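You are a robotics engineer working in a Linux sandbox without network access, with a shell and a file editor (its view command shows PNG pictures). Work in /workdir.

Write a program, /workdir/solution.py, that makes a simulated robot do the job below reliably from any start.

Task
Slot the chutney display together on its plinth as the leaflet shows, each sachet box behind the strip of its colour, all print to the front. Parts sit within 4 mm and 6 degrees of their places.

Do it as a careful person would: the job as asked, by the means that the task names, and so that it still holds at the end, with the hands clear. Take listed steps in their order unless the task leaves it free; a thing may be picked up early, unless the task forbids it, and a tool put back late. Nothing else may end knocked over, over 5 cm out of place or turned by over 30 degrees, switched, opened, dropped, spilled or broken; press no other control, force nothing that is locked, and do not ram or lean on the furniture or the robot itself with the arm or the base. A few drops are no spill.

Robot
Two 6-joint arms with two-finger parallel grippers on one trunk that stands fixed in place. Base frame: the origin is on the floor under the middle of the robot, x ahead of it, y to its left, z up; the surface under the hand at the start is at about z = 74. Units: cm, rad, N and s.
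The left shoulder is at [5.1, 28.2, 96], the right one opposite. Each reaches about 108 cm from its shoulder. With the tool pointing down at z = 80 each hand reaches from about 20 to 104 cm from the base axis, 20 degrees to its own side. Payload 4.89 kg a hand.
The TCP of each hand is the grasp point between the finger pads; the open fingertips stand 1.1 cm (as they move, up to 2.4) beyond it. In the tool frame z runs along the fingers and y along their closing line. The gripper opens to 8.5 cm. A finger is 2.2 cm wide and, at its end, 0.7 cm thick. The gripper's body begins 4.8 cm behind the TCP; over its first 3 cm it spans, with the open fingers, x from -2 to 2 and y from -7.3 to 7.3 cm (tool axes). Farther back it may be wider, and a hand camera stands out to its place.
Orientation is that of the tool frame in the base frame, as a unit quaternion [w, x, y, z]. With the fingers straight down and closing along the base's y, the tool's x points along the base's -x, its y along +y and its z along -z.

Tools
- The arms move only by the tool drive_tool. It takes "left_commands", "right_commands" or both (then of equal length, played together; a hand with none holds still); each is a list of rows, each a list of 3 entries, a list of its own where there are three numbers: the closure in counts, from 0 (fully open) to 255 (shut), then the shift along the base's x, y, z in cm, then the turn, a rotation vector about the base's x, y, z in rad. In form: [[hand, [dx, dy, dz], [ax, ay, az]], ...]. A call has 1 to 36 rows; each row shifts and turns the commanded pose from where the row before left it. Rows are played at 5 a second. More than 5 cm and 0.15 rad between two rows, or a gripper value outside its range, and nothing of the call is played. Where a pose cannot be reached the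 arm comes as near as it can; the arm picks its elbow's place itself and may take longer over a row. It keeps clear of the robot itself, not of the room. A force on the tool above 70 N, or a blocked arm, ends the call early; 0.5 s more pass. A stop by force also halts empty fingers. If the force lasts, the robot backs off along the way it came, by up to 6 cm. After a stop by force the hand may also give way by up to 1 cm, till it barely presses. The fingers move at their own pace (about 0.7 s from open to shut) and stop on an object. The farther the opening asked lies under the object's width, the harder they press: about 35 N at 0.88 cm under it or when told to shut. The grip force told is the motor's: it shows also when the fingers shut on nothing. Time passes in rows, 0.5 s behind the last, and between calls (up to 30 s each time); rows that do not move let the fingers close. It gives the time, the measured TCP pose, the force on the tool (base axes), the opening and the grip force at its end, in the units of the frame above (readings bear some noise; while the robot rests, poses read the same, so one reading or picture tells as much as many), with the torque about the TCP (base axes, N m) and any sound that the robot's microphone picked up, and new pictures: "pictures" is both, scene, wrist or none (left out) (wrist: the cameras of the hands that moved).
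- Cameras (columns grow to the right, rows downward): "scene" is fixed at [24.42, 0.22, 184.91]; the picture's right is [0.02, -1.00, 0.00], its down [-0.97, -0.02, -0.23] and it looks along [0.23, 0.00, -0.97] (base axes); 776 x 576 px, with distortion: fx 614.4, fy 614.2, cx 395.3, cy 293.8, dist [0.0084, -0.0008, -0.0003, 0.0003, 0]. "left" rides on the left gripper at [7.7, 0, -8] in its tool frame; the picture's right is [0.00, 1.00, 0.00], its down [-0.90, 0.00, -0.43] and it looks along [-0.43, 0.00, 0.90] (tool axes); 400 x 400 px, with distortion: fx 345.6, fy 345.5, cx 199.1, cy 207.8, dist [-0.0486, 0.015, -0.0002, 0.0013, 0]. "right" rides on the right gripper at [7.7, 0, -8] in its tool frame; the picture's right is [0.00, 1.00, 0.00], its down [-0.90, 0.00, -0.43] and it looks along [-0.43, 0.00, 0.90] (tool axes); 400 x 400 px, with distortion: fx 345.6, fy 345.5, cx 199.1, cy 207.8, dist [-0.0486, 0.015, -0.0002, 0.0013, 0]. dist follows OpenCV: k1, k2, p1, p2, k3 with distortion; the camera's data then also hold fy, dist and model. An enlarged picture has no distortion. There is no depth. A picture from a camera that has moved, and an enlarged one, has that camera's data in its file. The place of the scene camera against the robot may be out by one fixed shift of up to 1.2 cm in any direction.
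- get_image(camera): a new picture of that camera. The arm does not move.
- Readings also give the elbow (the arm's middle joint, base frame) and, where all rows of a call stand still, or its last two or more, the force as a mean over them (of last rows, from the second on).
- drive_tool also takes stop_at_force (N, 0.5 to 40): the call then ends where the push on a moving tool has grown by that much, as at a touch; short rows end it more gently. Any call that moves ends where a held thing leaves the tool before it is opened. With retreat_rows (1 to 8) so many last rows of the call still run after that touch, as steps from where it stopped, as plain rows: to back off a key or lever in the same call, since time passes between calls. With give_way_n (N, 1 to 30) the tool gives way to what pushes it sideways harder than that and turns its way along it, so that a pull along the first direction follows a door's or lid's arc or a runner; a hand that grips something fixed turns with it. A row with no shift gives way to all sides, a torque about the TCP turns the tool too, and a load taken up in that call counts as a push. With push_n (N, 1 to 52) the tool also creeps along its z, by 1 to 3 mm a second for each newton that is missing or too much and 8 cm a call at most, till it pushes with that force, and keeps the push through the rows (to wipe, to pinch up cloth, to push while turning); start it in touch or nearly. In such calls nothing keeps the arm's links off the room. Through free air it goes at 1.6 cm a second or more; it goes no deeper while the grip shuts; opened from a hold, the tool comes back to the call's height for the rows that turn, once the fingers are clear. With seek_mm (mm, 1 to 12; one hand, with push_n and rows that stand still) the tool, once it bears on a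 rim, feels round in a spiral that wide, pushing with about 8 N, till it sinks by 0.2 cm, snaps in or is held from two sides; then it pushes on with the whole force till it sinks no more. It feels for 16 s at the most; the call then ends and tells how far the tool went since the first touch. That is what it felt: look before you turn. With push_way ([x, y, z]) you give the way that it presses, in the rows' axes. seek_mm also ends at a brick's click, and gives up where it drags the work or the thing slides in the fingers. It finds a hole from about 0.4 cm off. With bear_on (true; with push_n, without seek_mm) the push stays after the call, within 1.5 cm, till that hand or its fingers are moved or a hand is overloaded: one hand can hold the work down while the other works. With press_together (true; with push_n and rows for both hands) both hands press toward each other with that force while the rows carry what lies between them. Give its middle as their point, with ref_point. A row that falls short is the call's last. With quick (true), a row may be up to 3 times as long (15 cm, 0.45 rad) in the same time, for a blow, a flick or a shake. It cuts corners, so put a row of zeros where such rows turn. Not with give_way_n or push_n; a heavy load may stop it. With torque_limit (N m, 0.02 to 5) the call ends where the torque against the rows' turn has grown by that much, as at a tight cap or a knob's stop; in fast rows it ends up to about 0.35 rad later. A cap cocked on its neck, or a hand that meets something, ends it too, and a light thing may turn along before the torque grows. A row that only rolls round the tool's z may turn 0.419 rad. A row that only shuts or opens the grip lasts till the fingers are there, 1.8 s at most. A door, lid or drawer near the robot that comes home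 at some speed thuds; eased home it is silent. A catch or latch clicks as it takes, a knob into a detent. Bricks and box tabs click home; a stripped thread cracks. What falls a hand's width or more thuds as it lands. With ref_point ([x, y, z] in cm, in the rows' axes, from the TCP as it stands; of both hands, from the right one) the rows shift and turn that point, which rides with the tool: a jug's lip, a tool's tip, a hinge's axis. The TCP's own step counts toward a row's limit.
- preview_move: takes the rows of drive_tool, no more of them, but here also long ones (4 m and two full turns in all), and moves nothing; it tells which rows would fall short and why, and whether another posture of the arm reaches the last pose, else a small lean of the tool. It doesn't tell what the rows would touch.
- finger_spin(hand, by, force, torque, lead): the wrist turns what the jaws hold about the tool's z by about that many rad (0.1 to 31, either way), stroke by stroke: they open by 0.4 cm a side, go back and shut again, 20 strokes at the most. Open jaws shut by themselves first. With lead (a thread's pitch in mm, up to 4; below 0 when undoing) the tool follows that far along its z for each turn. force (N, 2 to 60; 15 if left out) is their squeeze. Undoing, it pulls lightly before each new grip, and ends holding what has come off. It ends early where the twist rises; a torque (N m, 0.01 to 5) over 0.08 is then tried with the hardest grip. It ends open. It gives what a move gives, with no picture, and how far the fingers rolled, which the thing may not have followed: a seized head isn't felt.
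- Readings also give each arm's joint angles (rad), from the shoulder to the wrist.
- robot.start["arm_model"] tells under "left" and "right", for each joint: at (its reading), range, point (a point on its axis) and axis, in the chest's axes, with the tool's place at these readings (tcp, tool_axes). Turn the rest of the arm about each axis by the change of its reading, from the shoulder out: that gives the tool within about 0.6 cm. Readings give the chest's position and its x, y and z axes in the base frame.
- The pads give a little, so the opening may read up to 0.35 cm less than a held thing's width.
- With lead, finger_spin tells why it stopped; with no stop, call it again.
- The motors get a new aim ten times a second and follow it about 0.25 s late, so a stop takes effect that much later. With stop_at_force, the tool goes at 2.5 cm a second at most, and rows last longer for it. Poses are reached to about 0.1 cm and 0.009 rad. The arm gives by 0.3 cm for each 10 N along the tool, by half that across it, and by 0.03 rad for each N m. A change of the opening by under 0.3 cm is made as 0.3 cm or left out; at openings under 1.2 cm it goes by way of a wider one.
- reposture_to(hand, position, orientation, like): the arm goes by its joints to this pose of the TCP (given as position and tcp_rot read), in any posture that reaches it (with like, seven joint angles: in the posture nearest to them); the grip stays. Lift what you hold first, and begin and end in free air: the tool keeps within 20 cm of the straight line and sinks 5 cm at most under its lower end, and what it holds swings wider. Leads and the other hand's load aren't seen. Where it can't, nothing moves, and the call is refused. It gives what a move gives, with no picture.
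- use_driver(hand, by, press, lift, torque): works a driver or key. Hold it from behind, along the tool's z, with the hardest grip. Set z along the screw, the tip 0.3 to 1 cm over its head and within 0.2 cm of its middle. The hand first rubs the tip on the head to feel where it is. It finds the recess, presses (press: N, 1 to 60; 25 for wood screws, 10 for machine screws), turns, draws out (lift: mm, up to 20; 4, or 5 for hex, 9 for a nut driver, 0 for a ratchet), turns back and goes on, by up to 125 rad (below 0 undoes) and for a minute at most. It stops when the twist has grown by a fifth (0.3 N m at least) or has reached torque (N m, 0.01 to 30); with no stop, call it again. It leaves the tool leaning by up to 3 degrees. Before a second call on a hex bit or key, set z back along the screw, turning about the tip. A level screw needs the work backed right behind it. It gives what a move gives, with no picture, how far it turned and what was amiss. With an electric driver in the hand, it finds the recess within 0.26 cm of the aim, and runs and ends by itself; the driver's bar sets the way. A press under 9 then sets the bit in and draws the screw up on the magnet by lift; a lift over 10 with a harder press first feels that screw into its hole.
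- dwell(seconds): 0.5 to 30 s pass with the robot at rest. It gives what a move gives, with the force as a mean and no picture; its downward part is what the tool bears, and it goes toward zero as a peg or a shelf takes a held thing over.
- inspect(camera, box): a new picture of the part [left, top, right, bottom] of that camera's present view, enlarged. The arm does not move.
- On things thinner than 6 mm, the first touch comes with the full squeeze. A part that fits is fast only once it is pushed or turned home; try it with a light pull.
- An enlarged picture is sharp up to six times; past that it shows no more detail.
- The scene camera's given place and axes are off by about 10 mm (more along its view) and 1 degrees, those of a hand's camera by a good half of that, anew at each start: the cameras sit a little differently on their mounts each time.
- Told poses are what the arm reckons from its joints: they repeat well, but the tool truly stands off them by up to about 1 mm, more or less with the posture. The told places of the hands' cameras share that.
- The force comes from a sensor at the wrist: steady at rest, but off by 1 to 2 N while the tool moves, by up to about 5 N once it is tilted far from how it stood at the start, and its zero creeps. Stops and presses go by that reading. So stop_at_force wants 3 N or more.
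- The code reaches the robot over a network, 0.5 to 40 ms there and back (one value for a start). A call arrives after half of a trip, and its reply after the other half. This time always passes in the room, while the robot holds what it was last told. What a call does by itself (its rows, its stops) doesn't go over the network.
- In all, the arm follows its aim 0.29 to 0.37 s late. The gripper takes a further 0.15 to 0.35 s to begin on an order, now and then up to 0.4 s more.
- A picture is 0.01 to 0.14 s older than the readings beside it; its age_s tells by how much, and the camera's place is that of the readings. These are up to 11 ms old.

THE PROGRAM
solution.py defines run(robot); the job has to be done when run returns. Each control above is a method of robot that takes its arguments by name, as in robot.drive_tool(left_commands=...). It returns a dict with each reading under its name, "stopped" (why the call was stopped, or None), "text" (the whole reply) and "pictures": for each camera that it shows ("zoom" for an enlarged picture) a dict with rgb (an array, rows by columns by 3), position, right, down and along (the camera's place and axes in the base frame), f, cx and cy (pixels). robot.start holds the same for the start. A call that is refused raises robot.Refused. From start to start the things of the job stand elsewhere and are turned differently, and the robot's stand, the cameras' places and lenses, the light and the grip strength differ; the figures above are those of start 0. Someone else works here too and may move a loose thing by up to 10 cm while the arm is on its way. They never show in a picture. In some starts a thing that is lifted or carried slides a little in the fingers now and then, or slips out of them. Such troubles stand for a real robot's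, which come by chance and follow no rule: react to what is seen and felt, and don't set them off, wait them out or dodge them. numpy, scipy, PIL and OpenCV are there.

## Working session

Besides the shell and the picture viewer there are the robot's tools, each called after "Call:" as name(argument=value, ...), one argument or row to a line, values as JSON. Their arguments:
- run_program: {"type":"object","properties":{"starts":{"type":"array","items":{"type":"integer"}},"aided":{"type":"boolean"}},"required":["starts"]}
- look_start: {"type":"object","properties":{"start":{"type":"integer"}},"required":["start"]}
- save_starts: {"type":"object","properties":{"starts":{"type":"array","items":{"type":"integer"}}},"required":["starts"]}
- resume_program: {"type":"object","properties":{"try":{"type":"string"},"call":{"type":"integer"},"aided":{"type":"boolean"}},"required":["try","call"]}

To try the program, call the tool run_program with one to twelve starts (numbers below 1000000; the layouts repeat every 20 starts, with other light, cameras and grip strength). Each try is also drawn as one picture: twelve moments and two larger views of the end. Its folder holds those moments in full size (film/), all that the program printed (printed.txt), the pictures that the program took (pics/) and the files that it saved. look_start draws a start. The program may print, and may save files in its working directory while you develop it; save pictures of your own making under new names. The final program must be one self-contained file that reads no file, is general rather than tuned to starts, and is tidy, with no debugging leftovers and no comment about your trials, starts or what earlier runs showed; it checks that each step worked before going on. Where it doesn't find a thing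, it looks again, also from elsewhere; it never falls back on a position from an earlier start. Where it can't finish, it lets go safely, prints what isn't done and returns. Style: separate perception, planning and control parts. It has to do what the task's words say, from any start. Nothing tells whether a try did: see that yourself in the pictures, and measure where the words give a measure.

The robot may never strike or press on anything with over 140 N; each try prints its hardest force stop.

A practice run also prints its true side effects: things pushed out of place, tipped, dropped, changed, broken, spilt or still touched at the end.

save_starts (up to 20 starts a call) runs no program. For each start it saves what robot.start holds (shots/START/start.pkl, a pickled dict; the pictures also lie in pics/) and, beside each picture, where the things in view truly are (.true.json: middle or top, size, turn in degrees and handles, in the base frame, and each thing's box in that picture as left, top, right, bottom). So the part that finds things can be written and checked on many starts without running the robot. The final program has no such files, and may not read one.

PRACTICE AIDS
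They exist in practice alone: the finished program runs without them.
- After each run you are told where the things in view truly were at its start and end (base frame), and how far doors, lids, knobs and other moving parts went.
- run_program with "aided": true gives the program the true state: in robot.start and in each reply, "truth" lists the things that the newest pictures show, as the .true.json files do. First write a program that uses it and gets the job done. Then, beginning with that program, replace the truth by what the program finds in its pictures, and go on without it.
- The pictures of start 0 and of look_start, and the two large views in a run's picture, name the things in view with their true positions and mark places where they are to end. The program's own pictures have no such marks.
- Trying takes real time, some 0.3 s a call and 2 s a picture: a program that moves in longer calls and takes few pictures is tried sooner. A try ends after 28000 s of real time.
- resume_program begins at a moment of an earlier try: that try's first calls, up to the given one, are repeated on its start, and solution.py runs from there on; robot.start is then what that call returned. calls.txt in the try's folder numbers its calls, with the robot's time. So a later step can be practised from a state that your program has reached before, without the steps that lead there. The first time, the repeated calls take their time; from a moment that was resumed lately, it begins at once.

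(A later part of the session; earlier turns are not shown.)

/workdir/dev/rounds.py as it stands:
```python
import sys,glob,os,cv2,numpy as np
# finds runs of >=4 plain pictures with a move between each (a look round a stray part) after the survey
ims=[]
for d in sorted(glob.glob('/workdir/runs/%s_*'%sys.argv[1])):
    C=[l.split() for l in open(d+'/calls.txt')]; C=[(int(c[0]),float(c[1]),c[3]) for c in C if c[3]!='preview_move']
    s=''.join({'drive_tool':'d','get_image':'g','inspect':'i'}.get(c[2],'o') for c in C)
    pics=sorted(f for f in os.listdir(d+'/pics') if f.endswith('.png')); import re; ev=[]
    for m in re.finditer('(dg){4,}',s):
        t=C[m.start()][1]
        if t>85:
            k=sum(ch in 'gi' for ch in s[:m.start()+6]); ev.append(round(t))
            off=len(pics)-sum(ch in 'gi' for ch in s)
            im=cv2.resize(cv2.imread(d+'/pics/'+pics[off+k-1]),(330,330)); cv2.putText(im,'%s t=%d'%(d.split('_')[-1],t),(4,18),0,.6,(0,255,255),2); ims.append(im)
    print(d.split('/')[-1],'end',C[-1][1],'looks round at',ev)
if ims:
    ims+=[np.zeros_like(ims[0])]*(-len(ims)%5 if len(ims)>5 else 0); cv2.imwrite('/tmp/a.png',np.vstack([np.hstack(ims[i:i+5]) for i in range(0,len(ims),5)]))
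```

Call:
run_program(
  starts=[63,64,65,66,67,68],
)

```text
start 63: the program ran to its end; ended at 984 s after 631 calls; force stops 0; side effects: none; picture: runs/071_start63/film.png
truly, at the start (base frame, cm): display plinth middle [54.2, 2.4, 75.2], turned -82.0 degrees; stepped rib middle [58.6, 32.8, 84.0], turned -89.0 degrees; stepped rib middle [63.6, 32.9, 84.0], turned -89.0 degrees; stepped rib middle [68.6, 32.9, 84.0], turned -89.0 degrees; display tread middle [35.5, -29.0, 75.6], turned -92.0 degrees; orange front strip middle [43.6, 32.6, 77.6], turned -89.0 degrees; mango sachet box middle [61.1, -25.5, 76.8], turned -83.0 degrees; display tread middle [43.8, -29.3, 75.6], turned -92.0 degrees; green front strip middle [48.6, 32.7, 77.6], turned -89.0 degrees; mint sachet box middle [33.3, 7.1, 76.8], turned -87.0 degrees; display tread middle [52.1, -29.5, 75.6], turned -92.0 degrees; purple front strip middle [38.6, 32.6, 77.6], turned -89.0 degrees; date sachet box middle [66.7, -24.5, 76.8], turned -88.0 degrees; red header board middle [53.6, 32.8, 81.1], turned -89.0 degrees; star flag middle [62.2, -41.4, 85.2], turned -77.0 degrees; leaflet middle [79.7, -22.9, 87.3], turned -90.0 degrees
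truly, at the end (base frame, cm): display plinth middle [54.1, 2.4, 75.2], turned -82.0 degrees; stepped rib middle [53.1, 9.8, 83.9], turned 8.0 degrees; stepped rib middle [54.2, 2.4, 83.9], turned 8.0 degrees; stepped rib middle [55.2, -5.0, 83.9], turned 8.0 degrees; display tread middle [47.9, 1.5, 80.6], turned -82.0 degrees; orange front strip middle [45.2, 1.2, 79.8], turned -82.0 degrees; mango sachet box middle [47.8, 1.5, 83.7], turned -82.0 degrees; display tread middle [53.8, 2.4, 85.1], turned -82.0 degrees; green front strip middle [51.2, 1.9, 84.3], turned -82.0 degrees; mint sachet box middle [53.7, 2.3, 88.2], turned -82.0 degrees; display tread middle [59.7, 3.2, 89.6], turned -82.0 degrees; purple front strip middle [57.1, 2.8, 88.8], turned -82.0 degrees; date sachet box middle [59.7, 3.2, 92.7], turned -82.0 degrees; red header board middle [63.0, 3.6, 95.9], turned -82.0 degrees; star flag middle [49.6, -10.5, 85.2], turned -82.0 degrees; coriander sauce bottle middle [46.2, -54.2, 84.2], turned -55.0 degrees
The display is built.

start 64: the program ran to its end; ended at 833 s after 567 calls; force stops 0; side effects: none; picture: runs/071_start64/film.png
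truly, at the start (base frame, cm): display plinth middle [57.8, 3.4, 75.2], turned -95.0 degrees; stepped rib middle [66.1, 38.3, 84.0], turned -74.0 degrees; stepped rib middle [70.9, 39.7, 84.0], turned -74.0 degrees; stepped rib middle [75.7, 41.1, 84.0], turned -74.0 degrees; display tread middle [42.3, -24.7, 75.6], turned -99.0 degrees; orange front strip middle [51.7, 34.3, 77.6], turned -74.0 degrees; mango sachet box middle [66.0, -21.9, 76.8], turned -89.0 degrees; display tread middle [50.5, -26.0, 75.6], turned -99.0 degrees; green front strip middle [56.5, 35.6, 77.6], turned -74.0 degrees; mint sachet box middle [40.1, 2.8, 76.8], turned -99.0 degrees; display tread middle [58.7, -27.3, 75.6], turned -99.0 degrees; purple front strip middle [46.8, 32.9, 77.6], turned -74.0 degrees; date sachet box middle [71.8, -20.0, 76.8], turned -89.0 degrees; red header board middle [61.3, 37.0, 81.1], turned -74.0 degrees; star flag middle [66.6, -35.3, 85.2], turned -100.0 degrees; leaflet middle [84.4, -18.0, 87.3], turned -90.0 degrees
truly, at the end (base frame, cm): display plinth middle [57.7, 3.4, 75.2], turned -95.0 degrees; stepped rib middle [58.3, 10.8, 83.9], turned -5.0 degrees; stepped rib middle [57.7, 3.3, 83.9], turned -5.0 degrees; stepped rib middle [57.1, -4.1, 83.9], turned -5.0 degrees; display tread middle [51.4, 3.9, 80.6], turned -95.0 degrees; orange front strip middle [48.7, 4.1, 79.8], turned -95.0 degrees; mango sachet box middle [51.4, 3.8, 83.7], turned -95.0 degrees; display tread middle [57.3, 3.4, 85.1], turned -95.0 degrees; green front strip middle [54.7, 3.6, 84.3], turned -95.0 degrees; mint sachet box middle [57.3, 3.5, 88.2], turned -95.0 degrees; display tread middle [63.4, 2.9, 89.6], turned -95.0 degrees; purple front strip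 middle [60.7, 3.1, 88.8], turned -95.0 degrees; date sachet box middle [63.3, 2.9, 92.7], turned -95.0 degrees; red header board middle [66.7, 2.6, 95.9], turned -95.0 degrees; star flag middle [50.5, -8.1, 85.2], turned -95.0 degrees; coriander sauce bottle middle [51.2, -49.2, 84.2], turned -55.0 degrees
The display is built.

start 65: the program ran to its end; ended at 915 s after 578 calls; force stops 0; side effects: none; picture: runs/071_start65/film.png
truly, at the start (base frame, cm): display plinth middle [61.8, -6.2, 75.2], turned -88.0 degrees; stepped rib middle [62.4, 24.5, 84.0], turned -88.0 degrees; stepped rib middle [67.4, 24.7, 84.0], turned -88.0 degrees; stepped rib middle [72.4, 24.9, 84.0], turned -88.0 degrees; display tread middle [43.3, -33.1, 75.6], turned -92.0 degrees; orange front strip middle [47.4, 23.9, 77.6], turned -88.0 degrees; mango sachet box middle [67.0, -31.2, 76.8], turned -93.0 degrees; display tread middle [51.6, -33.5, 75.6], turned -92.0 degrees; green front strip middle [52.4, 24.1, 77.6], turned -88.0 degrees; mint sachet box middle [42.1, -1.1, 76.8], turned 118.0 degrees; display tread middle [59.9, -33.8, 75.6], turned -92.0 degrees; purple front strip middle [42.4, 23.7, 77.6], turned -88.0 degrees; date sachet box middle [72.0, -31.3, 76.8], turned -89.0 degrees; red header board middle [57.4, 24.3, 81.1], turned -88.0 degrees; star flag middle [67.2, -45.7, 85.2], turned -75.0 degrees; tread rest middle [51.6, -33.5, 74.7], turned -92.0 degrees
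truly, at the end (base frame, cm): display plinth middle [61.8, -6.2, 75.2], turned -88.0 degrees; stepped rib middle [61.5, 1.3, 83.9], turned 2.0 degrees; stepped rib middle [61.7, -6.2, 83.9], turned 2.0 degrees; stepped rib middle [62.0, -13.7, 83.9], turned 2.0 degrees; display tread middle [55.4, -6.4, 80.6], turned -88.0 degrees; orange front strip middle [52.7, -6.5, 79.8], turned -88.0 degrees; mango sachet box middle [55.5, -6.4, 83.7], turned -88.0 degrees; display tread middle [61.4, -6.2, 85.1], turned -88.0 degrees; green front strip middle [58.7, -6.3, 84.3], turned -88.0 degrees; mint sachet box middle [61.5, -6.2, 88.2], turned -88.0 degrees; display tread middle [67.4, -6.0, 89.6], turned -88.0 degrees; purple front strip middle [64.7, -6.1, 88.8], turned -88.0 degrees; date sachet box middle [67.4, -6.0, 92.7], turned -88.0 degrees; red header board middle [70.7, -5.9, 95.9], turned -88.0 degrees; star flag middle [56.0, -18.3, 85.2], turned -88.0 degrees; coriander sauce bottle middle [51.2, -59.2, 84.2], turned -55.0 degrees
The display is built.

start 66: the program ran to its end; ended at 952 s after 700 calls; force stops 0; side effects: none; picture: runs/071_start66/film.png
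truly, at the start (base frame, cm): display plinth middle [41.6, -11.3, 75.2], turned -91.0 degrees; stepped rib middle [49.9, 19.2, 84.0], turned -102.0 degrees; stepped rib middle [54.8, 18.2, 84.0], turned -102.0 degrees; stepped rib middle [59.6, 17.1, 84.0], turned -102.0 degrees; display tread middle [27.9, -41.4, 75.6], turned -84.0 degrees; orange front strip middle [35.2, 22.4, 77.6], turned -102.0 degrees; mango sachet box middle [52.7, -35.1, 76.8], turned -89.0 degrees; display tread middle [36.1, -40.5, 75.6], turned -84.0 degrees; green front strip middle [40.1, 21.4, 77.6], turned -102.0 degrees; mint sachet box middle [25.0, -7.2, 76.8], turned -94.0 degrees; display tread middle [44.4, -39.6, 75.6], turned -84.0 degrees; purple front strip middle [30.3, 23.5, 77.6], turned -102.0 degrees; date sachet box middle [57.5, -37.0, 76.8], turned -90.0 degrees; red header board middle [45.0, 20.3, 81.1], turned -102.0 degrees; star flag middle [51.0, -51.4, 85.2], turned -88.0 degrees; leaflet middle [69.4, -33.0, 87.3], turned -90.0 degrees
truly, at the end (base frame, cm): display plinth middle [41.3, -11.5, 75.2], turned -92.0 degrees; stepped rib middle [41.6, -4.0, 83.9], turned -2.0 degrees; stepped rib middle [41.3, -11.5, 83.9], turned -2.0 degrees; stepped rib middle [41.0, -19.0, 83.9], turned -2.0 degrees; display tread middle [35.0, -11.3, 80.6], turned -92.0 degrees; orange front strip middle [32.3, -11.2, 79.8], turned -92.0 degrees; mango sachet box middle [35.0, -11.2, 83.7], turned -92.0 degrees; display tread middle [40.9, -11.5, 85.1], turned -92.0 degrees; green front strip middle [38.3, -11.4, 84.3], turned -92.0 degrees; mint sachet box middle [41.0, -11.5, 88.2], turned -92.0 degrees; display tread middle [46.9, -11.7, 89.6], turned -92.0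 degrees; purple front strip middle [44.3, -11.6, 88.8], turned -92.0 degrees; date sachet box middle [47.0, -11.8, 92.7], turned -92.0 degrees; red header board middle [50.3, -11.8, 95.9], turned -92.0 degrees; star flag middle [34.6, -23.5, 85.2], turned -92.0 degrees; pump barrel middle [51.0, 60.0, 80.1], turned -90.0 degrees
The display is built.

start 67: the program ran to its end; ended at 850 s after 573 calls; force stops 0; side effects: none; picture: runs/071_start67/film.png
truly, at the start (base frame, cm): display plinth middle [60.2, 13.5, 75.2], turned -96.0 degrees; stepped rib middle [60.8, 43.2, 84.0], turned -94.0 degrees; stepped rib middle [65.7, 42.8, 84.0], turned -94.0 degrees; stepped rib middle [70.7, 42.5, 84.0], turned -94.0 degrees; display tread middle [41.7, -21.7, 75.6], turned -76.0 degrees; orange front strip middle [45.8, 44.2, 77.6], turned -94.0 degrees; mango sachet box middle [67.4, -17.7, 76.8], turned -89.0 degrees; display tread middle [49.8, -19.7, 75.6], turned -76.0 degrees; green front strip middle [50.8, 43.9, 77.6], turned -94.0 degrees; mint sachet box middle [41.8, 9.6, 76.8], turned 80.0 degrees; display tread middle [57.8, -17.6, 75.6], turned -76.0 degrees; purple front strip middle [40.8, 44.5, 77.6], turned -94.0 degrees; date sachet box middle [72.5, -17.0, 76.8], turned -90.0 degrees; red header board middle [55.8, 43.5, 81.1], turned -94.0 degrees; star flag middle [69.8, -32.0, 85.2], turned -93.0 degrees; tread rest middle [49.8, -19.7, 74.7], turned -76.0 degrees
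truly, at the end (base frame, cm): display plinth middle [60.1, 13.5, 75.2], turned -96.0 degrees; stepped rib middle [60.9, 20.9, 83.9], turned -6.0 degrees; stepped rib middle [59.3, 6.0, 83.9], turned -6.0 degrees; stepped rib middle [60.1, 13.5, 83.9], turned -6.0 degrees; display tread middle [53.9, 14.1, 80.6], turned -96.0 degrees; orange front strip middle [51.2, 14.4, 79.8], turned -96.0 degrees; mango sachet box middle [53.8, 14.1, 83.7], turned -96.0 degrees; display tread middle [59.9, 13.5, 85.1], turned -96.0 degrees; green front strip middle [57.2, 13.8, 84.3], turned -96.0 degrees; mint sachet box middle [59.8, 13.5, 88.2], turned -96.0 degrees; display tread middle [65.8, 12.8, 89.6], turned -96.0 degrees; purple front strip middle [63.1, 13.2, 88.8], turned -96.0 degrees; date sachet box middle [65.8, 12.9, 92.7], turned -96.0 degrees; red header board middle [69.0, 12.5, 95.9], turned -96.0 degrees; star flag middle [52.6, 2.2, 85.2], turned -96.0 degrees; coriander sauce bottle middle [51.2, -44.2, 84.2], turned -55.0 degrees
The display is built.

start 68: the program ran to its end; ended at 832 s after 569 calls; force stops 0; side effects: none; picture: runs/071_start68/film.png
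truly, at the start (base frame, cm): display plinth middle [64.4, -2.3, 75.2], turned -92.0 degrees; stepped rib middle [73.7, 30.2, 84.0], turned -86.0 degrees; stepped rib middle [78.7, 30.6, 84.0], turned -86.0 degrees; stepped rib middle [83.7, 30.9, 84.0], turned -86.0 degrees; display tread middle [46.5, -31.2, 75.6], turned -82.0 degrees; orange front strip middle [58.7, 29.3, 77.6], turned -86.0 degrees; mango sachet box middle [71.0, -26.0, 76.8], turned -94.0 degrees; display tread middle [54.7, -30.0, 75.6], turned -82.0 degrees; green front strip middle [63.7, 29.6, 77.6], turned -86.0 degrees; mint sachet box middle [47.0, -0.4, 76.8], turned -116.0 degrees; display tread middle [62.9, -28.8, 75.6], turned -82.0 degrees; purple front strip middle [53.7, 29.0, 77.6], turned -86.0 degrees; date sachet box middle [77.0, -27.0, 76.8], turned -92.0 degrees; red header board middle [68.7, 29.9, 81.1], turned -86.0 degrees; star flag middle [70.7, -41.2, 85.2], turned -107.0 degrees; tread rest middle [54.7, -30.0, 74.7], turned -82.0 degrees
truly, at the end (base frame, cm): display plinth middle [68.7, 1.3, 75.2], turned -92.0 degrees; stepped rib middle [68.9, 8.8, 83.9], turned -2.0 degrees; stepped rib middle [68.7, 1.3, 83.9], turned -2.0 degrees; stepped rib middle [68.4, -6.2, 83.9], turned -2.0 degrees; display tread middle [62.3, 1.5, 80.6], turned -92.0 degrees; orange front strip middle [59.7, 1.6, 79.8], turned -92.0 degrees; mango sachet box middle [62.3, 1.5, 83.7], turned -92.0 degrees; display tread middle [68.3, 1.3, 85.1], turned -92.0 degrees; green front strip middle [65.6, 1.4, 84.3], turned -92.0 degrees; mint sachet box middle [68.3, 1.4, 88.2], turned -92.0 degrees; display tread middle [74.3, 1.1, 89.6], turned -92.0 degrees; purple front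 strip middle [71.6, 1.2, 88.8], turned -92.0 degrees; date sachet box middle [74.4, 1.1, 92.7], turned -92.0 degrees; red header board middle [77.6, 1.0, 95.9], turned -92.0 degrees; star flag middle [62.0, -10.6, 85.2], turned -92.0 degrees; coriander sauce bottle middle [56.2, -54.2, 84.2], turned -55.0 degrees
The display is built.
```

Call:
run_program(
  starts=[69,70,71,72,73,74],
)

```text
start 69: the program ran to its end; ended at 816 s after 530 calls; force stops 0; side effects: none; picture: runs/072_start69/film.png
truly, at the start (base frame, cm): display plinth middle [60.7, -5.9, 75.2], turned -83.0 degrees; stepped rib middle [63.7, 29.6, 84.0], turned -81.0 degrees; stepped rib middle [68.7, 30.4, 84.0], turned -81.0 degrees; stepped rib middle [73.6, 31.2, 84.0], turned -81.0 degrees; display tread middle [41.8, -35.1, 75.6], turned -82.0 degrees; orange front strip middle [48.9, 27.2, 77.6], turned -81.0 degrees; mango sachet box middle [67.1, -31.7, 76.8], turned -92.0 degrees; display tread middle [50.1, -33.8, 75.6], turned -82.0 degrees; green front strip middle [53.8, 28.0, 77.6], turned -81.0 degrees; mint sachet box middle [42.0, -2.9, 76.8], turned -99.0 degrees; display tread middle [58.3, -32.6, 75.6], turned -82.0 degrees; purple front strip middle [44.0, 26.4, 77.6], turned -81.0 degrees; date sachet box middle [72.2, -31.1, 76.8], turned -90.0 degrees; red header board middle [58.8, 28.8, 81.1], turned -81.0 degrees; star flag middle [69.3, -44.4, 85.2], turned -81.0 degrees; tread rest middle [50.1, -33.8, 74.7], turned -82.0 degrees
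truly, at the end (base frame, cm): display plinth middle [60.6, -5.9, 75.2], turned -83.0 degrees; stepped rib middle [59.7, 1.5, 83.9], turned 7.0 degrees; stepped rib middle [60.6, -5.9, 83.9], turned 7.0 degrees; stepped rib middle [61.5, -13.4, 83.9], turned 7.0 degrees; display tread middle [54.3, -6.8, 80.6], turned -83.0 degrees; orange front strip middle [51.6, -7.1, 79.8], turned -83.0 degrees; mango sachet box middle [54.4, -6.8, 83.7], turned -83.0 degrees; display tread middle [60.2, -6.0, 85.1], turned -83.0 degrees; green front strip middle [57.6, -6.3, 84.3], turned -83.0 degrees; mint sachet box middle [60.3, -6.0, 88.2], turned -83.0 degrees; display tread middle [66.2, -5.2, 89.6], turned -83.0 degrees; purple front strip middle [63.6, -5.5, 88.8], turned -83.0 degrees; date sachet box middle [66.2, -5.4, 92.7], turned -83.0 degrees; red header board middle [69.6, -4.8, 95.9], turned -83.0 degrees; star flag middle [55.8, -18.4, 85.2], turned -83.0 degrees; coriander sauce bottle middle [51.2, -59.2, 84.2], turned -55.0 degrees
The display is built.

start 70: the program ran to its end; ended at 863 s after 547 calls; force stops 0; side effects: none; picture: runs/072_start70/film.png
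truly, at the start (base frame, cm): display plinth middle [59.7, 2.7, 75.2], turned -101.0 degrees; stepped rib middle [65.4, 32.1, 84.0], turned -91.0 degrees; stepped rib middle [70.4, 32.0, 84.0], turned -91.0 degrees; stepped rib middle [75.4, 32.0, 84.0], turned -91.0 degrees; display tread middle [40.3, -32.6, 75.6], turned -86.0 degrees; orange front strip middle [50.4, 32.3, 77.6], turned -91.0 degrees; mango sachet box middle [68.0, -27.3, 76.8], turned -89.0 degrees; display tread middle [48.5, -32.0, 75.6], turned -86.0 degrees; green front strip middle [55.4, 32.2, 77.6], turned -91.0 degrees; mint sachet box middle [41.4, 2.2, 76.8], turned -78.0 degrees; display tread middle [56.8, -31.4, 75.6], turned -86.0 degrees; purple front strip middle [45.4, 32.3, 77.6], turned -91.0 degrees; date sachet box middle [72.5, -27.0, 76.8], turned -90.0 degrees; red header board middle [60.4, 32.1, 81.1], turned -91.0 degrees; star flag middle [68.1, -40.5, 85.2], turned -103.0 degrees; leaflet middle [84.4, -23.0, 87.3], turned -90.0 degrees
truly, at the end (base frame, cm): display plinth middle [59.7, 2.7, 75.2], turned -101.0 degrees; stepped rib middle [61.1, 10.1, 83.9], turned -11.0 degrees; stepped rib middle [59.7, 2.7, 83.9], turned -11.0 degrees; stepped rib middle [58.3, -4.7, 83.9], turned -11.0 degrees; display tread middle [53.5, 3.9, 80.6], turned -101.0 degrees; orange front strip middle [50.9, 4.4, 79.8], turned -101.0 degrees; mango sachet box middle [53.5, 3.8, 83.7], turned -101.0 degrees; display tread middle [59.3, 2.8, 85.1], turned -101.0 degrees; green front strip middle [56.7, 3.3, 84.3], turned -101.0 degrees; mint sachet box middle [59.4, 2.7, 88.2], turned -101.0 degrees; display tread middle [65.2, 1.6, 89.6], turned -101.0 degrees; purple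 front strip middle [62.6, 2.1, 88.8], turned -101.0 degrees; date sachet box middle [65.3, 1.7, 92.7], turned -101.0 degrees; red header board middle [68.5, 1.0, 95.9], turned -101.0 degrees; star flag middle [51.4, -7.9, 85.2], turned -101.0 degrees; coriander sauce bottle middle [51.2, -54.2, 84.2], turned -55.0 degrees
The display is built.

start 71: the program ran to its end; ended at 877 s after 563 calls; force stops 0; side effects: none; picture: runs/072_start71/film.png
truly, at the start (base frame, cm): display plinth middle [64.8, 8.3, 75.2], turned -89.0 degrees; stepped rib middle [77.5, 40.3, 84.0], turned -84.0 degrees; stepped rib middle [82.5, 40.8, 84.0], turned -84.0 degrees; stepped rib middle [87.5, 41.3, 84.0], turned -84.0 degrees; display tread middle [46.5, -21.9, 75.6], turned -81.0 degrees; orange front strip middle [62.6, 38.6, 77.6], turned -84.0 degrees; mango sachet box middle [70.3, -17.0, 76.8], turned -92.0 degrees; display tread middle [54.7, -20.6, 75.6], turned -81.0 degrees; green front strip middle [67.6, 39.2, 77.6], turned -84.0 degrees; mint sachet box middle [46.7, 11.5, 76.8], turned -54.0 degrees; display tread middle [62.9, -19.3, 75.6], turned -81.0 degrees; purple front strip middle [57.7, 38.1, 77.6], turned -84.0 degrees; date sachet box middle [76.5, -15.3, 76.8], turned -87.0 degrees; red header board middle [72.6, 39.7, 81.1], turned -84.0 degrees; star flag middle [74.8, -30.1, 85.2], turned -77.0 degrees; tread rest middle [54.7, -20.6, 74.7], turned -81.0 degrees
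truly, at the end (base frame, cm): display plinth middle [64.8, 8.3, 75.2], turned -89.0 degrees; stepped rib middle [64.7, 15.9, 83.9], turned 1.0 degrees; stepped rib middle [64.8, 8.3, 83.9], turned 1.0 degrees; stepped rib middle [65.0, 0.8, 83.9], turned 1.0 degrees; display tread middle [58.6, 8.2, 80.6], turned -89.0 degrees; orange front strip middle [55.9, 8.3, 79.8], turned -89.0 degrees; mango sachet box middle [58.5, 8.3, 83.7], turned -90.0 degrees; display tread middle [64.6, 8.4, 85.1], turned -89.0 degrees; green front strip middle [61.9, 8.3, 84.3], turned -89.0 degrees; mint sachet box middle [64.5, 8.3, 88.2], turned -89.0 degrees; display tread middle [70.6, 8.4, 89.6], turned -89.0 degrees; purple front strip middle [67.9, 8.4, 88.8], turned -89.0 degrees; date sachet box middle [70.6, 8.5, 92.7], turned -89.0 degrees; red header board middle [73.8, 8.4, 95.9], turned -89.0 degrees; star flag middle [58.7, -3.6, 85.2], turned -89.0 degrees; coriander sauce bottle middle [56.2, -44.2, 84.2], turned -55.0 degrees
The display is built.

start 72: the program ran to its end; ended at 822 s after 526 calls; force stops 0; side effects: none; picture: runs/072_start72/film.png
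truly, at the start (base frame, cm): display plinth middle [62.7, -1.4, 75.2], turned -95.0 degrees; stepped rib middle [77.0, 33.5, 84.0], turned -90.0 degrees; stepped rib middle [82.0, 33.4, 84.0], turned -90.0 degrees; stepped rib middle [87.0, 33.4, 84.0], turned -90.0 degrees; display tread middle [47.1, -32.3, 75.6], turned -92.0 degrees; orange front strip middle [62.0, 33.6, 77.6], turned -90.0 degrees; mango sachet box middle [72.0, -25.7, 76.8], turned -96.0 degrees; display tread middle [55.4, -32.5, 75.6], turned -92.0 degrees; green front strip middle [67.0, 33.5, 77.6], turned -90.0 degrees; mint sachet box middle [46.4, -3.8, 76.8], turned -92.0 degrees; display tread middle [63.7, -32.8, 75.6], turned -92.0 degrees; purple front strip middle [57.0, 33.6, 77.6], turned -90.0 degrees; date sachet box middle [77.5, -27.0, 76.8], turned -90.0 degrees; red header board middle [72.0, 33.5, 81.1], turned -90.0 degrees; star flag middle [72.6, -40.0, 85.2], turned -55.0 degrees; tread rest middle [55.4, -32.5, 74.7], turned -92.0 degrees
truly, at the end (base frame, cm): display plinth middle [62.6, -1.4, 75.2], turned -95.0 degrees; stepped rib middle [63.3, 6.1, 83.9], turned -5.0 degrees; stepped rib middle [62.6, -1.4, 83.9], turned -5.0 degrees; stepped rib middle [61.9, -8.8, 83.9], turned -5.0 degrees; display tread middle [56.4, -0.8, 80.6], turned -95.0 degrees; orange front strip middle [53.7, -0.6, 79.8], turned -95.0 degrees; mango sachet box middle [56.4, -0.7, 83.7], turned -95.0 degrees; display tread middle [62.3, -1.3, 85.1], turned -95.0 degrees; green front strip middle [59.6, -1.1, 84.3], turned -95.0 degrees; mint sachet box middle [62.3, -1.4, 88.2], turned -95.0 degrees; display tread middle [68.3, -1.9, 89.6], turned -95.0 degrees; purple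 front strip middle [65.6, -1.6, 88.8], turned -95.0 degrees; date sachet box middle [68.2, -1.8, 92.7], turned -95.0 degrees; red header board middle [71.6, -2.2, 95.9], turned -95.0 degrees; star flag middle [55.2, -12.7, 85.2], turned -95.0 degrees; coriander sauce bottle middle [56.2, -54.2, 84.2], turned -55.0 degrees
The display is built.

start 73: the program ran to its end; ended at 887 s after 565 calls; force stops 0; side effects: none; picture: runs/072_start73/film.png
truly, at the start (base frame, cm): display plinth middle [56.3, -0.5, 75.2], turned -93.0 degrees; stepped rib middle [58.2, 29.2, 84.0], turned -106.0 degrees; stepped rib middle [63.0, 27.9, 84.0], turned -106.0 degrees; stepped rib middle [67.8, 26.5, 84.0], turned -106.0 degrees; display tread middle [37.7, -28.6, 75.6], turned -98.0 degrees; orange front strip middle [43.8, 33.4, 77.6], turned -106.0 degrees; mango sachet box middle [62.9, -24.7, 76.8], turned -89.0 degrees; display tread middle [45.9, -29.7, 75.6], turned -98.0 degrees; green front strip middle [48.6, 32.0, 77.6], turned -106.0 degrees; mint sachet box middle [38.0, -4.9, 76.8], turned 113.0 degrees; display tread middle [54.2, -30.8, 75.6], turned -98.0 degrees; purple front strip middle [39.0, 34.8, 77.6], turned -106.0 degrees; date sachet box middle [67.5, -27.0, 76.8], turned -90.0 degrees; red header board middle [53.4, 30.6, 81.1], turned -106.0 degrees; star flag middle [62.1, -40.7, 85.2], turned -77.0 degrees; tread rest middle [45.9, -29.7, 74.7], turned -98.0 degrees
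truly, at the end (base frame, cm): display plinth middle [56.2, -0.6, 75.2], turned -93.0 degrees; stepped rib middle [56.5, 6.9, 83.9], turned -3.0 degrees; stepped rib middle [56.1, -0.6, 83.9], turned -3.0 degrees; stepped rib middle [55.8, -8.1, 83.9], turned -3.0 degrees; display tread middle [49.8, -0.2, 80.6], turned -93.0 degrees; orange front strip middle [47.1, -0.1, 79.8], turned -93.0 degrees; mango sachet box middle [49.8, -0.2, 83.7], turned -93.0 degrees; display tread middle [55.8, -0.6, 85.1], turned -93.0 degrees; green front strip middle [53.1, -0.4, 84.3], turned -93.0 degrees; mint sachet box middle [55.9, -0.6, 88.2], turned -93.0 degrees; display tread middle [61.8, -0.8, 89.6], turned -93.0 degrees; purple front strip middle [59.1, -0.8, 88.8], turned -93.0 degrees; date sachet box middle [61.8, -0.9, 92.7], turned -93.0 degrees; red header board middle [65.1, -1.0, 95.9], turned -93.0 degrees; star flag middle [49.3, -12.4, 85.2], turned -93.0 degrees; coriander sauce bottle middle [46.2, -54.2, 84.2], turned -55.0 degrees
The display is built.

start 74: the program ran to its end; ended at 844 s after 540 calls; force stops 0; side effects: none; picture: runs/072_start74/film.png
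truly, at the start (base frame, cm): display plinth middle [65.5, 9.1, 75.2], turned -91.0 degrees; stepped rib middle [69.3, 37.5, 84.0], turned -88.0 degrees; stepped rib middle [74.3, 37.6, 84.0], turned -88.0 degrees; stepped rib middle [79.3, 37.8, 84.0], turned -88.0 degrees; display tread middle [45.9, -16.7, 75.6], turned -98.0 degrees; orange front strip middle [54.3, 37.0, 77.6], turned -88.0 degrees; mango sachet box middle [71.8, -14.0, 76.8], turned -88.0 degrees; display tread middle [54.1, -17.8, 75.6], turned -98.0 degrees; green front strip middle [59.3, 37.2, 77.6], turned -88.0 degrees; mint sachet box middle [47.3, 13.1, 76.8], turned -93.0 degrees; display tread middle [62.3, -18.9, 75.6], turned -98.0 degrees; purple front strip middle [49.3, 36.9, 77.6], turned -88.0 degrees; date sachet box middle [76.7, -17.7, 76.8], turned -90.0 degrees; red header board middle [64.3, 37.3, 81.1], turned -88.0 degrees; star flag middle [72.3, -30.4, 85.2], turned -68.0 degrees; board stand middle [64.3, 37.3, 75.0], turned -88.0 degrees
truly, at the end (base frame, cm): display plinth middle [65.4, 9.1, 75.2], turned -91.0 degrees; stepped rib middle [65.6, 16.5, 83.9], turned -1.0 degrees; stepped rib middle [65.5, 9.0, 83.9], turned -1.0 degrees; stepped rib middle [65.3, 1.6, 83.9], turned -1.0 degrees; display tread middle [59.2, 9.1, 80.6], turned -91.0 degrees; orange front strip middle [56.5, 9.3, 79.8], turned -91.0 degrees; mango sachet box middle [59.1, 9.2, 83.7], turned -91.0 degrees; display tread middle [65.2, 9.1, 85.1], turned -91.0 degrees; green front strip middle [62.5, 9.1, 84.3], turned -91.0 degrees; mint sachet box middle [65.1, 9.0, 88.2], turned -91.0 degrees; display tread middle [71.2, 8.9, 89.6], turned -91.0 degrees; purple front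 strip middle [68.5, 9.0, 88.8], turned -91.0 degrees; date sachet box middle [71.2, 8.9, 92.7], turned -91.0 degrees; red header board middle [74.5, 8.8, 95.9], turned -91.0 degrees; star flag middle [58.9, -2.8, 85.2], turned -91.0 degrees; coriander sauce bottle middle [56.2, -44.2, 84.2], turned -55.0 degrees
The display is built.
```

```bash
cd /workdir && python3 dev/check.py <<'E'
63: display plinth middle [54.1, 2.4, 75.2], turned -82.0 degrees; stepped rib middle [53.1, 9.8, 83.9], turned 8.0 degrees; stepped rib middle [54.2, 2.4, 83.9], turned 8.0 degrees; stepped rib middle [55.2, -5.0, 83.9], turned 8.0 degrees; display tread middle [47.9, 1.5, 80.6], turned -82.0 degrees; orange front strip middle [45.2, 1.2, 79.8], turned -82.0 degrees; mango sachet box middle [47.8, 1.5, 83.7], turned -82.0 degrees; display tread middle [53.8, 2.4, 85.1], turned -82.0 degrees; green front strip middle [51.2, 1.9, 84.3], turned -82.0 degrees; mint sachet box middle [53.7, 2.3, 88.2], turned -82.0 degrees; display tread middle [59.7, 3.2, 89.6], turned -82.0 degrees; purple front strip middle [57.1, 2.8, 88.8], turned -82.0 degrees; date sachet box middle [59.7, 3.2, 92.7], turned -82.0 degrees; red header board middle [63.0, 3.6, 95.9], turned -82.0 degrees; star flag middle [49.6, -10.5, 85.2], turned -82.0 degrees
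64: display plinth middle [57.7, 3.4, 75.2], turned -95.0 degrees; stepped rib middle [58.3, 10.8, 83.9], turned -5.0 degrees; stepped rib middle [57.7, 3.3, 83.9], turned -5.0 degrees; stepped rib middle [57.1, -4.1, 83.9], turned -5.0 degrees; display tread middle [51.4, 3.9, 80.6], turned -95.0 degrees; orange front strip middle [48.7, 4.1, 79.8], turned -95.0 degrees; mango sachet box middle [51.4, 3.8, 83.7], turned -95.0 degrees; display tread middle [57.3, 3.4, 85.1], turned -95.0 degrees; green front strip middle [54.7, 3.6, 84.3], turned -95.0 degrees; mint sachet box middle [57.3, 3.5, 88.2], turned -95.0 degrees; display tread middle [63.4, 2.9, 89.6], turned -95.0 degrees; purple front strip middle [60.7, 3.1, 88.8], turned -95.0 degrees; date sachet box middle [63.3, 2.9, 92.7], turned -95.0 degrees; red header board middle [66.7, 2.6, 95.9], turned -95.0 degrees; star flag middle [50.5, -8.1, 85.2], turned -95.0 degrees
65: display plinth middle [61.8, -6.2, 75.2], turned -88.0 degrees; stepped rib middle [61.5, 1.3, 83.9], turned 2.0 degrees; stepped rib middle [61.7, -6.2, 83.9], turned 2.0 degrees; stepped rib middle [62.0, -13.7, 83.9], turned 2.0 degrees; display tread middle [55.4, -6.4, 80.6], turned -88.0 degrees; orange front strip middle [52.7, -6.5, 79.8], turned -88.0 degrees; mango sachet box middle [55.5, -6.4, 83.7], turned -88.0 degrees; display tread middle [61.4, -6.2, 85.1], turned -88.0 degrees; green front strip middle [58.7, -6.3, 84.3], turned -88.0 degrees; mint sachet box middle [61.5, -6.2, 88.2], turned -88.0 degrees; display tread middle [67.4, -6.0, 89.6], turned -88.0 degrees; purple front strip middle [64.7, -6.1, 88.8], turned -88.0 degrees; date sachet box middle [67.4, -6.0, 92.7], turned -88.0 degrees; red header board middle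 [70.7, -5.9, 95.9], turned -88.0 degrees; star flag middle [56.0, -18.3, 85.2], turned -88.0 degrees
66: display plinth middle [41.3, -11.5, 75.2], turned -92.0 degrees; stepped rib middle [41.6, -4.0, 83.9], turned -2.0 degrees; stepped rib middle [41.3, -11.5, 83.9], turned -2.0 degrees; stepped rib middle [41.0, -19.0, 83.9], turned -2.0 degrees; display tread middle [35.0, -11.3, 80.6], turned -92.0 degrees; orange front strip middle [32.3, -11.2, 79.8], turned -92.0 degrees; mango sachet box middle [35.0, -11.2, 83.7], turned -92.0 degrees; display tread middle [40.9, -11.5, 85.1], turned -92.0 degrees; green front strip middle [38.3, -11.4, 84.3], turned -92.0 degrees; mint sachet box middle [41.0, -11.5, 88.2], turned -92.0 degrees; display tread middle [46.9, -11.7, 89.6], turned -92.0 degrees; purple front strip middle [44.3, -11.6, 88.8], turned -92.0 degrees; date sachet box middle [47.0, -11.8, 92.7], turned -92.0 degrees; red header board middle [50.3, -11.8, 95.9], turned -92.0 degrees; star flag middle [34.6, -23.5, 85.2], turned -92.0 degrees
67: display plinth middle [60.1, 13.5, 75.2], turned -96.0 degrees; stepped rib middle [60.9, 20.9, 83.9], turned -6.0 degrees; stepped rib middle [59.3, 6.0, 83.9], turned -6.0 degrees; stepped rib middle [60.1, 13.5, 83.9], turned -6.0 degrees; display tread middle [53.9, 14.1, 80.6], turned -96.0 degrees; orange front strip middle [51.2, 14.4, 79.8], turned -96.0 degrees; mango sachet box middle [53.8, 14.1, 83.7], turned -96.0 degrees; display tread middle [59.9, 13.5, 85.1], turned -96.0 degrees; green front strip middle [57.2, 13.8, 84.3], turned -96.0 degrees; mint sachet box middle [59.8, 13.5, 88.2], turned -96.0 degrees; display tread middle [65.8, 12.8, 89.6], turned -96.0 degrees; purple front strip middle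 [63.1, 13.2, 88.8], turned -96.0 degrees; date sachet box middle [65.8, 12.9, 92.7], turned -96.0 degrees; red header board middle [69.0, 12.5, 95.9], turned -96.0 degrees; star flag middle [52.6, 2.2, 85.2], turned -96.0 degrees
68: display plinth middle [68.7, 1.3, 75.2], turned -92.0 degrees; stepped rib middle [68.9, 8.8, 83.9], turned -2.0 degrees; stepped rib middle [68.7, 1.3, 83.9], turned -2.0 degrees; stepped rib middle [68.4, -6.2, 83.9], turned -2.0 degrees; display tread middle [62.3, 1.5, 80.6], turned -92.0 degrees; orange front strip middle [59.7, 1.6, 79.8], turned -92.0 degrees; mango sachet box middle [62.3, 1.5, 83.7], turned -92.0 degrees; display tread middle [68.3, 1.3, 85.1], turned -92.0 degrees; green front strip middle [65.6, 1.4, 84.3], turned -92.0 degrees; mint sachet box middle [68.3, 1.4, 88.2], turned -92.0 degrees; display tread middle [74.3, 1.1, 89.6], turned -92.0 degrees; purple front strip middle [71.6, 1.2, 88.8], turned -92.0 degrees; date sachet box middle [74.4, 1.1, 92.7], turned -92.0 degrees; red header board middle [77.6, 1.0, 95.9], turned -92.0 degrees; star flag middle [62.0, -10.6, 85.2], turned -92.0 degrees
69: display plinth middle [60.6, -5.9, 75.2], turned -83.0 degrees; stepped rib middle [59.7, 1.5, 83.9], turned 7.0 degrees; stepped rib middle [60.6, -5.9, 83.9], turned 7.0 degrees; stepped rib middle [61.5, -13.4, 83.9], turned 7.0 degrees; display tread middle [54.3, -6.8, 80.6], turned -83.0 degrees; orange front strip middle [51.6, -7.1, 79.8], turned -83.0 degrees; mango sachet box middle [54.4, -6.8, 83.7], turned -83.0 degrees; display tread middle [60.2, -6.0, 85.1], turned -83.0 degrees; green front strip middle [57.6, -6.3, 84.3], turned -83.0 degrees; mint sachet box middle [60.3, -6.0, 88.2], turned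 -83.0 degrees; display tread middle [66.2, -5.2, 89.6], turned -83.0 degrees; purple front strip middle [63.6, -5.5, 88.8], turned -83.0 degrees; date sachet box middle [66.2, -5.4, 92.7], turned -83.0 degrees; red header board middle [69.6, -4.8, 95.9], turned -83.0 degrees; star flag middle [55.8, -18.4, 85.2], turned -83.0 degrees
70: display plinth middle [59.7, 2.7, 75.2], turned -101.0 degrees; stepped rib middle [61.1, 10.1, 83.9], turned -11.0 degrees; stepped rib middle [59.7, 2.7, 83.9], turned -11.0 degrees; stepped rib middle [58.3, -4.7, 83.9], turned -11.0 degrees; display tread middle [53.5, 3.9, 80.6], turned -101.0 degrees; orange front strip middle [50.9, 4.4, 79.8], turned -101.0 degrees; mango sachet box middle [53.5, 3.8, 83.7], turned -101.0 degrees; display tread middle [59.3, 2.8, 85.1], turned -101.0 degrees; green front strip middle [56.7, 3.3, 84.3], turned -101.0 degrees; mint sachet box middle [59.4, 2.7, 88.2], turned -101.0 degrees; display tread middle [65.2, 1.6, 89.6], turned -101.0 degrees; purple front strip middle [62.6, 2.1, 88.8], turned -101.0 degrees; date sachet box middle [65.3, 1.7, 92.7], turned -101.0 degrees; red header board middle [68.5, 1.0, 95.9], turned -101.0 degrees; star flag middle [51.4, -7.9, 85.2], turned -101.0 degrees
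71: display plinth middle [64.8, 8.3, 75.2], turned -89.0 degrees; stepped rib middle [64.7, 15.9, 83.9], turned 1.0 degrees; stepped rib middle [64.8, 8.3, 83.9], turned 1.0 degrees; stepped rib middle [65.0, 0.8, 83.9], turned 1.0 degrees; display tread middle [58.6, 8.2, 80.6], turned -89.0 degrees; orange front strip middle [55.9, 8.3, 79.8], turned -89.0 degrees; mango sachet box middle [58.5, 8.3, 83.7], turned -90.0 degrees; display tread middle [64.6, 8.4, 85.1], turned -89.0 degrees; green front strip middle [61.9, 8.3, 84.3], turned -89.0 degrees; mint sachet box middle [64.5, 8.3, 88.2], turned -89.0 degrees; display tread middle [70.6, 8.4, 89.6], turned -89.0 degrees; purple front strip middle [67.9, 8.4, 88.8], turned -89.0 degrees; date sachet box middle [70.6, 8.5, 92.7], turned -89.0 degrees; red header board middle [73.8, 8.4, 95.9], turned -89.0 degrees; star flag middle [58.7, -3.6, 85.2], turned -89.0 degrees
72: display plinth middle [62.6, -1.4, 75.2], turned -95.0 degrees; stepped rib middle [63.3, 6.1, 83.9], turned -5.0 degrees; stepped rib middle [62.6, -1.4, 83.9], turned -5.0 degrees; stepped rib middle [61.9, -8.8, 83.9], turned -5.0 degrees; display tread middle [56.4, -0.8, 80.6], turned -95.0 degrees; orange front strip middle [53.7, -0.6, 79.8], turned -95.0 degrees; mango sachet box middle [56.4, -0.7, 83.7], turned -95.0 degrees; display tread middle [62.3, -1.3, 85.1], turned -95.0 degrees; green front strip middle [59.6, -1.1, 84.3], turned -95.0 degrees; mint sachet box middle [62.3, -1.4, 88.2], turned -95.0 degrees; display tread middle [68.3, -1.9, 89.6], turned -95.0 degrees; purple front strip middle [65.6, -1.6, 88.8], turned -95.0 degrees; date sachet box middle [68.2, -1.8, 92.7], turned -95.0 degrees; red header board middle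 [71.6, -2.2, 95.9], turned -95.0 degrees; star flag middle [55.2, -12.7, 85.2], turned -95.0 degrees
73: display plinth middle [56.2, -0.6, 75.2], turned -93.0 degrees; stepped rib middle [56.5, 6.9, 83.9], turned -3.0 degrees; stepped rib middle [56.1, -0.6, 83.9], turned -3.0 degrees; stepped rib middle [55.8, -8.1, 83.9], turned -3.0 degrees; display tread middle [49.8, -0.2, 80.6], turned -93.0 degrees; orange front strip middle [47.1, -0.1, 79.8], turned -93.0 degrees; mango sachet box middle [49.8, -0.2, 83.7], turned -93.0 degrees; display tread middle [55.8, -0.6, 85.1], turned -93.0 degrees; green front strip middle [53.1, -0.4, 84.3], turned -93.0 degrees; mint sachet box middle [55.9, -0.6, 88.2], turned -93.0 degrees; display tread middle [61.8, -0.8, 89.6], turned -93.0 degrees; purple front strip middle [59.1, -0.8, 88.8], turned -93.0 degrees; date sachet box middle [61.8, -0.9, 92.7], turned -93.0 degrees; red header board middle [65.1, -1.0, 95.9], turned -93.0 degrees; star flag middle [49.3, -12.4, 85.2], turned -93.0 degrees
74: display plinth middle [65.4, 9.1, 75.2], turned -91.0 degrees; stepped rib middle [65.6, 16.5, 83.9], turned -1.0 degrees; stepped rib middle [65.5, 9.0, 83.9], turned -1.0 degrees; stepped rib middle [65.3, 1.6, 83.9], turned -1.0 degrees; display tread middle [59.2, 9.1, 80.6], turned -91.0 degrees; orange front strip middle [56.5, 9.3, 79.8], turned -91.0 degrees; mango sachet box middle [59.1, 9.2, 83.7], turned -91.0 degrees; display tread middle [65.2, 9.1, 85.1], turned -91.0 degrees; green front strip middle [62.5, 9.1, 84.3], turned -91.0 degrees; mint sachet box middle [65.1, 9.0, 88.2], turned -91.0 degrees; display tread middle [71.2, 8.9, 89.6], turned -91.0 degrees; purple front strip middle [68.5, 9.0, 88.8], turned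 -91.0 degrees; date sachet box middle [71.2, 8.9, 92.7], turned -91.0 degrees; red header board middle [74.5, 8.8, 95.9], turned -91.0 degrees; star flag middle [58.9, -2.8, 85.2], turned -91.0 degrees
E
rm -f /tmp/a.png; python3 dev/rounds.py 07[12]; cp /tmp/a.png /tmp/r071.png
python3 - <<'E'
import glob,cv2,numpy as np,os
ims=[]
for d in sorted(glob.glob('/workdir/runs/07[12]_*')):
    F=sorted((f for f in glob.glob(d+'/pics/*.png')),key=lambda f:int(os.path.basename(f).split('_')[0]))
    im=cv2.imread(F[-1]); im=np.clip(im*min(2,120/im.mean()),0,255).astype(np.uint8)[::-1,::-1].copy(); cv2.putText(im,d.split('_')[-1],(4,18),0,.6,(0,255,255),2); ims.append(im)
cv2.imwrite('/tmp/ends.png',np.vstack([np.hstack(ims[i:i+4]) for i in (0,4,8)]))
E
```

```text
63 14 parts; worst 0.19 cm (star flag); worst turn 0
64 14 parts; worst 0.14 cm (mint sachet box); worst turn 0
65 14 parts; worst 0.12 cm (orange front strip); worst turn 0
66 14 parts; worst 0.26 cm (star flag); worst turn 0
67 14 parts; worst 0.11 cm (star flag); worst turn 0
68 14 parts; worst 0.19 cm (star flag); worst turn 0
69 14 parts; worst 0.21 cm (star flag); worst turn 0
70 14 parts; worst 0.11 cm (display tread); worst turn 0
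71 14 parts; worst 0.19 cm (date sachet box); worst turn 1
72 14 parts; worst 0.17 cm (date sachet box); worst turn 0
73 14 parts; worst 0.20 cm (star flag); worst turn 0
74 14 parts; worst 0.18 cm (display tread); worst turn 0
071_start63 end 984.4 looks round at [563, 627]
071_start64 end 832.6 looks round at [85]
071_start65 end 914.7 looks round at [709]
071_start66 end 951.5 looks round at []
071_start67 end 850.5 looks round at [173]
071_start68 end 832.5 looks round at []
072_start69 end 816.3 looks round at []
072_start70 end 863.4 looks round at [348]
072_start71 end 877.3 looks round at []
072_start72 end 822.5 looks round at []
072_start73 end 886.8 looks round at []
072_start74 end 844.5 looks round at []
```

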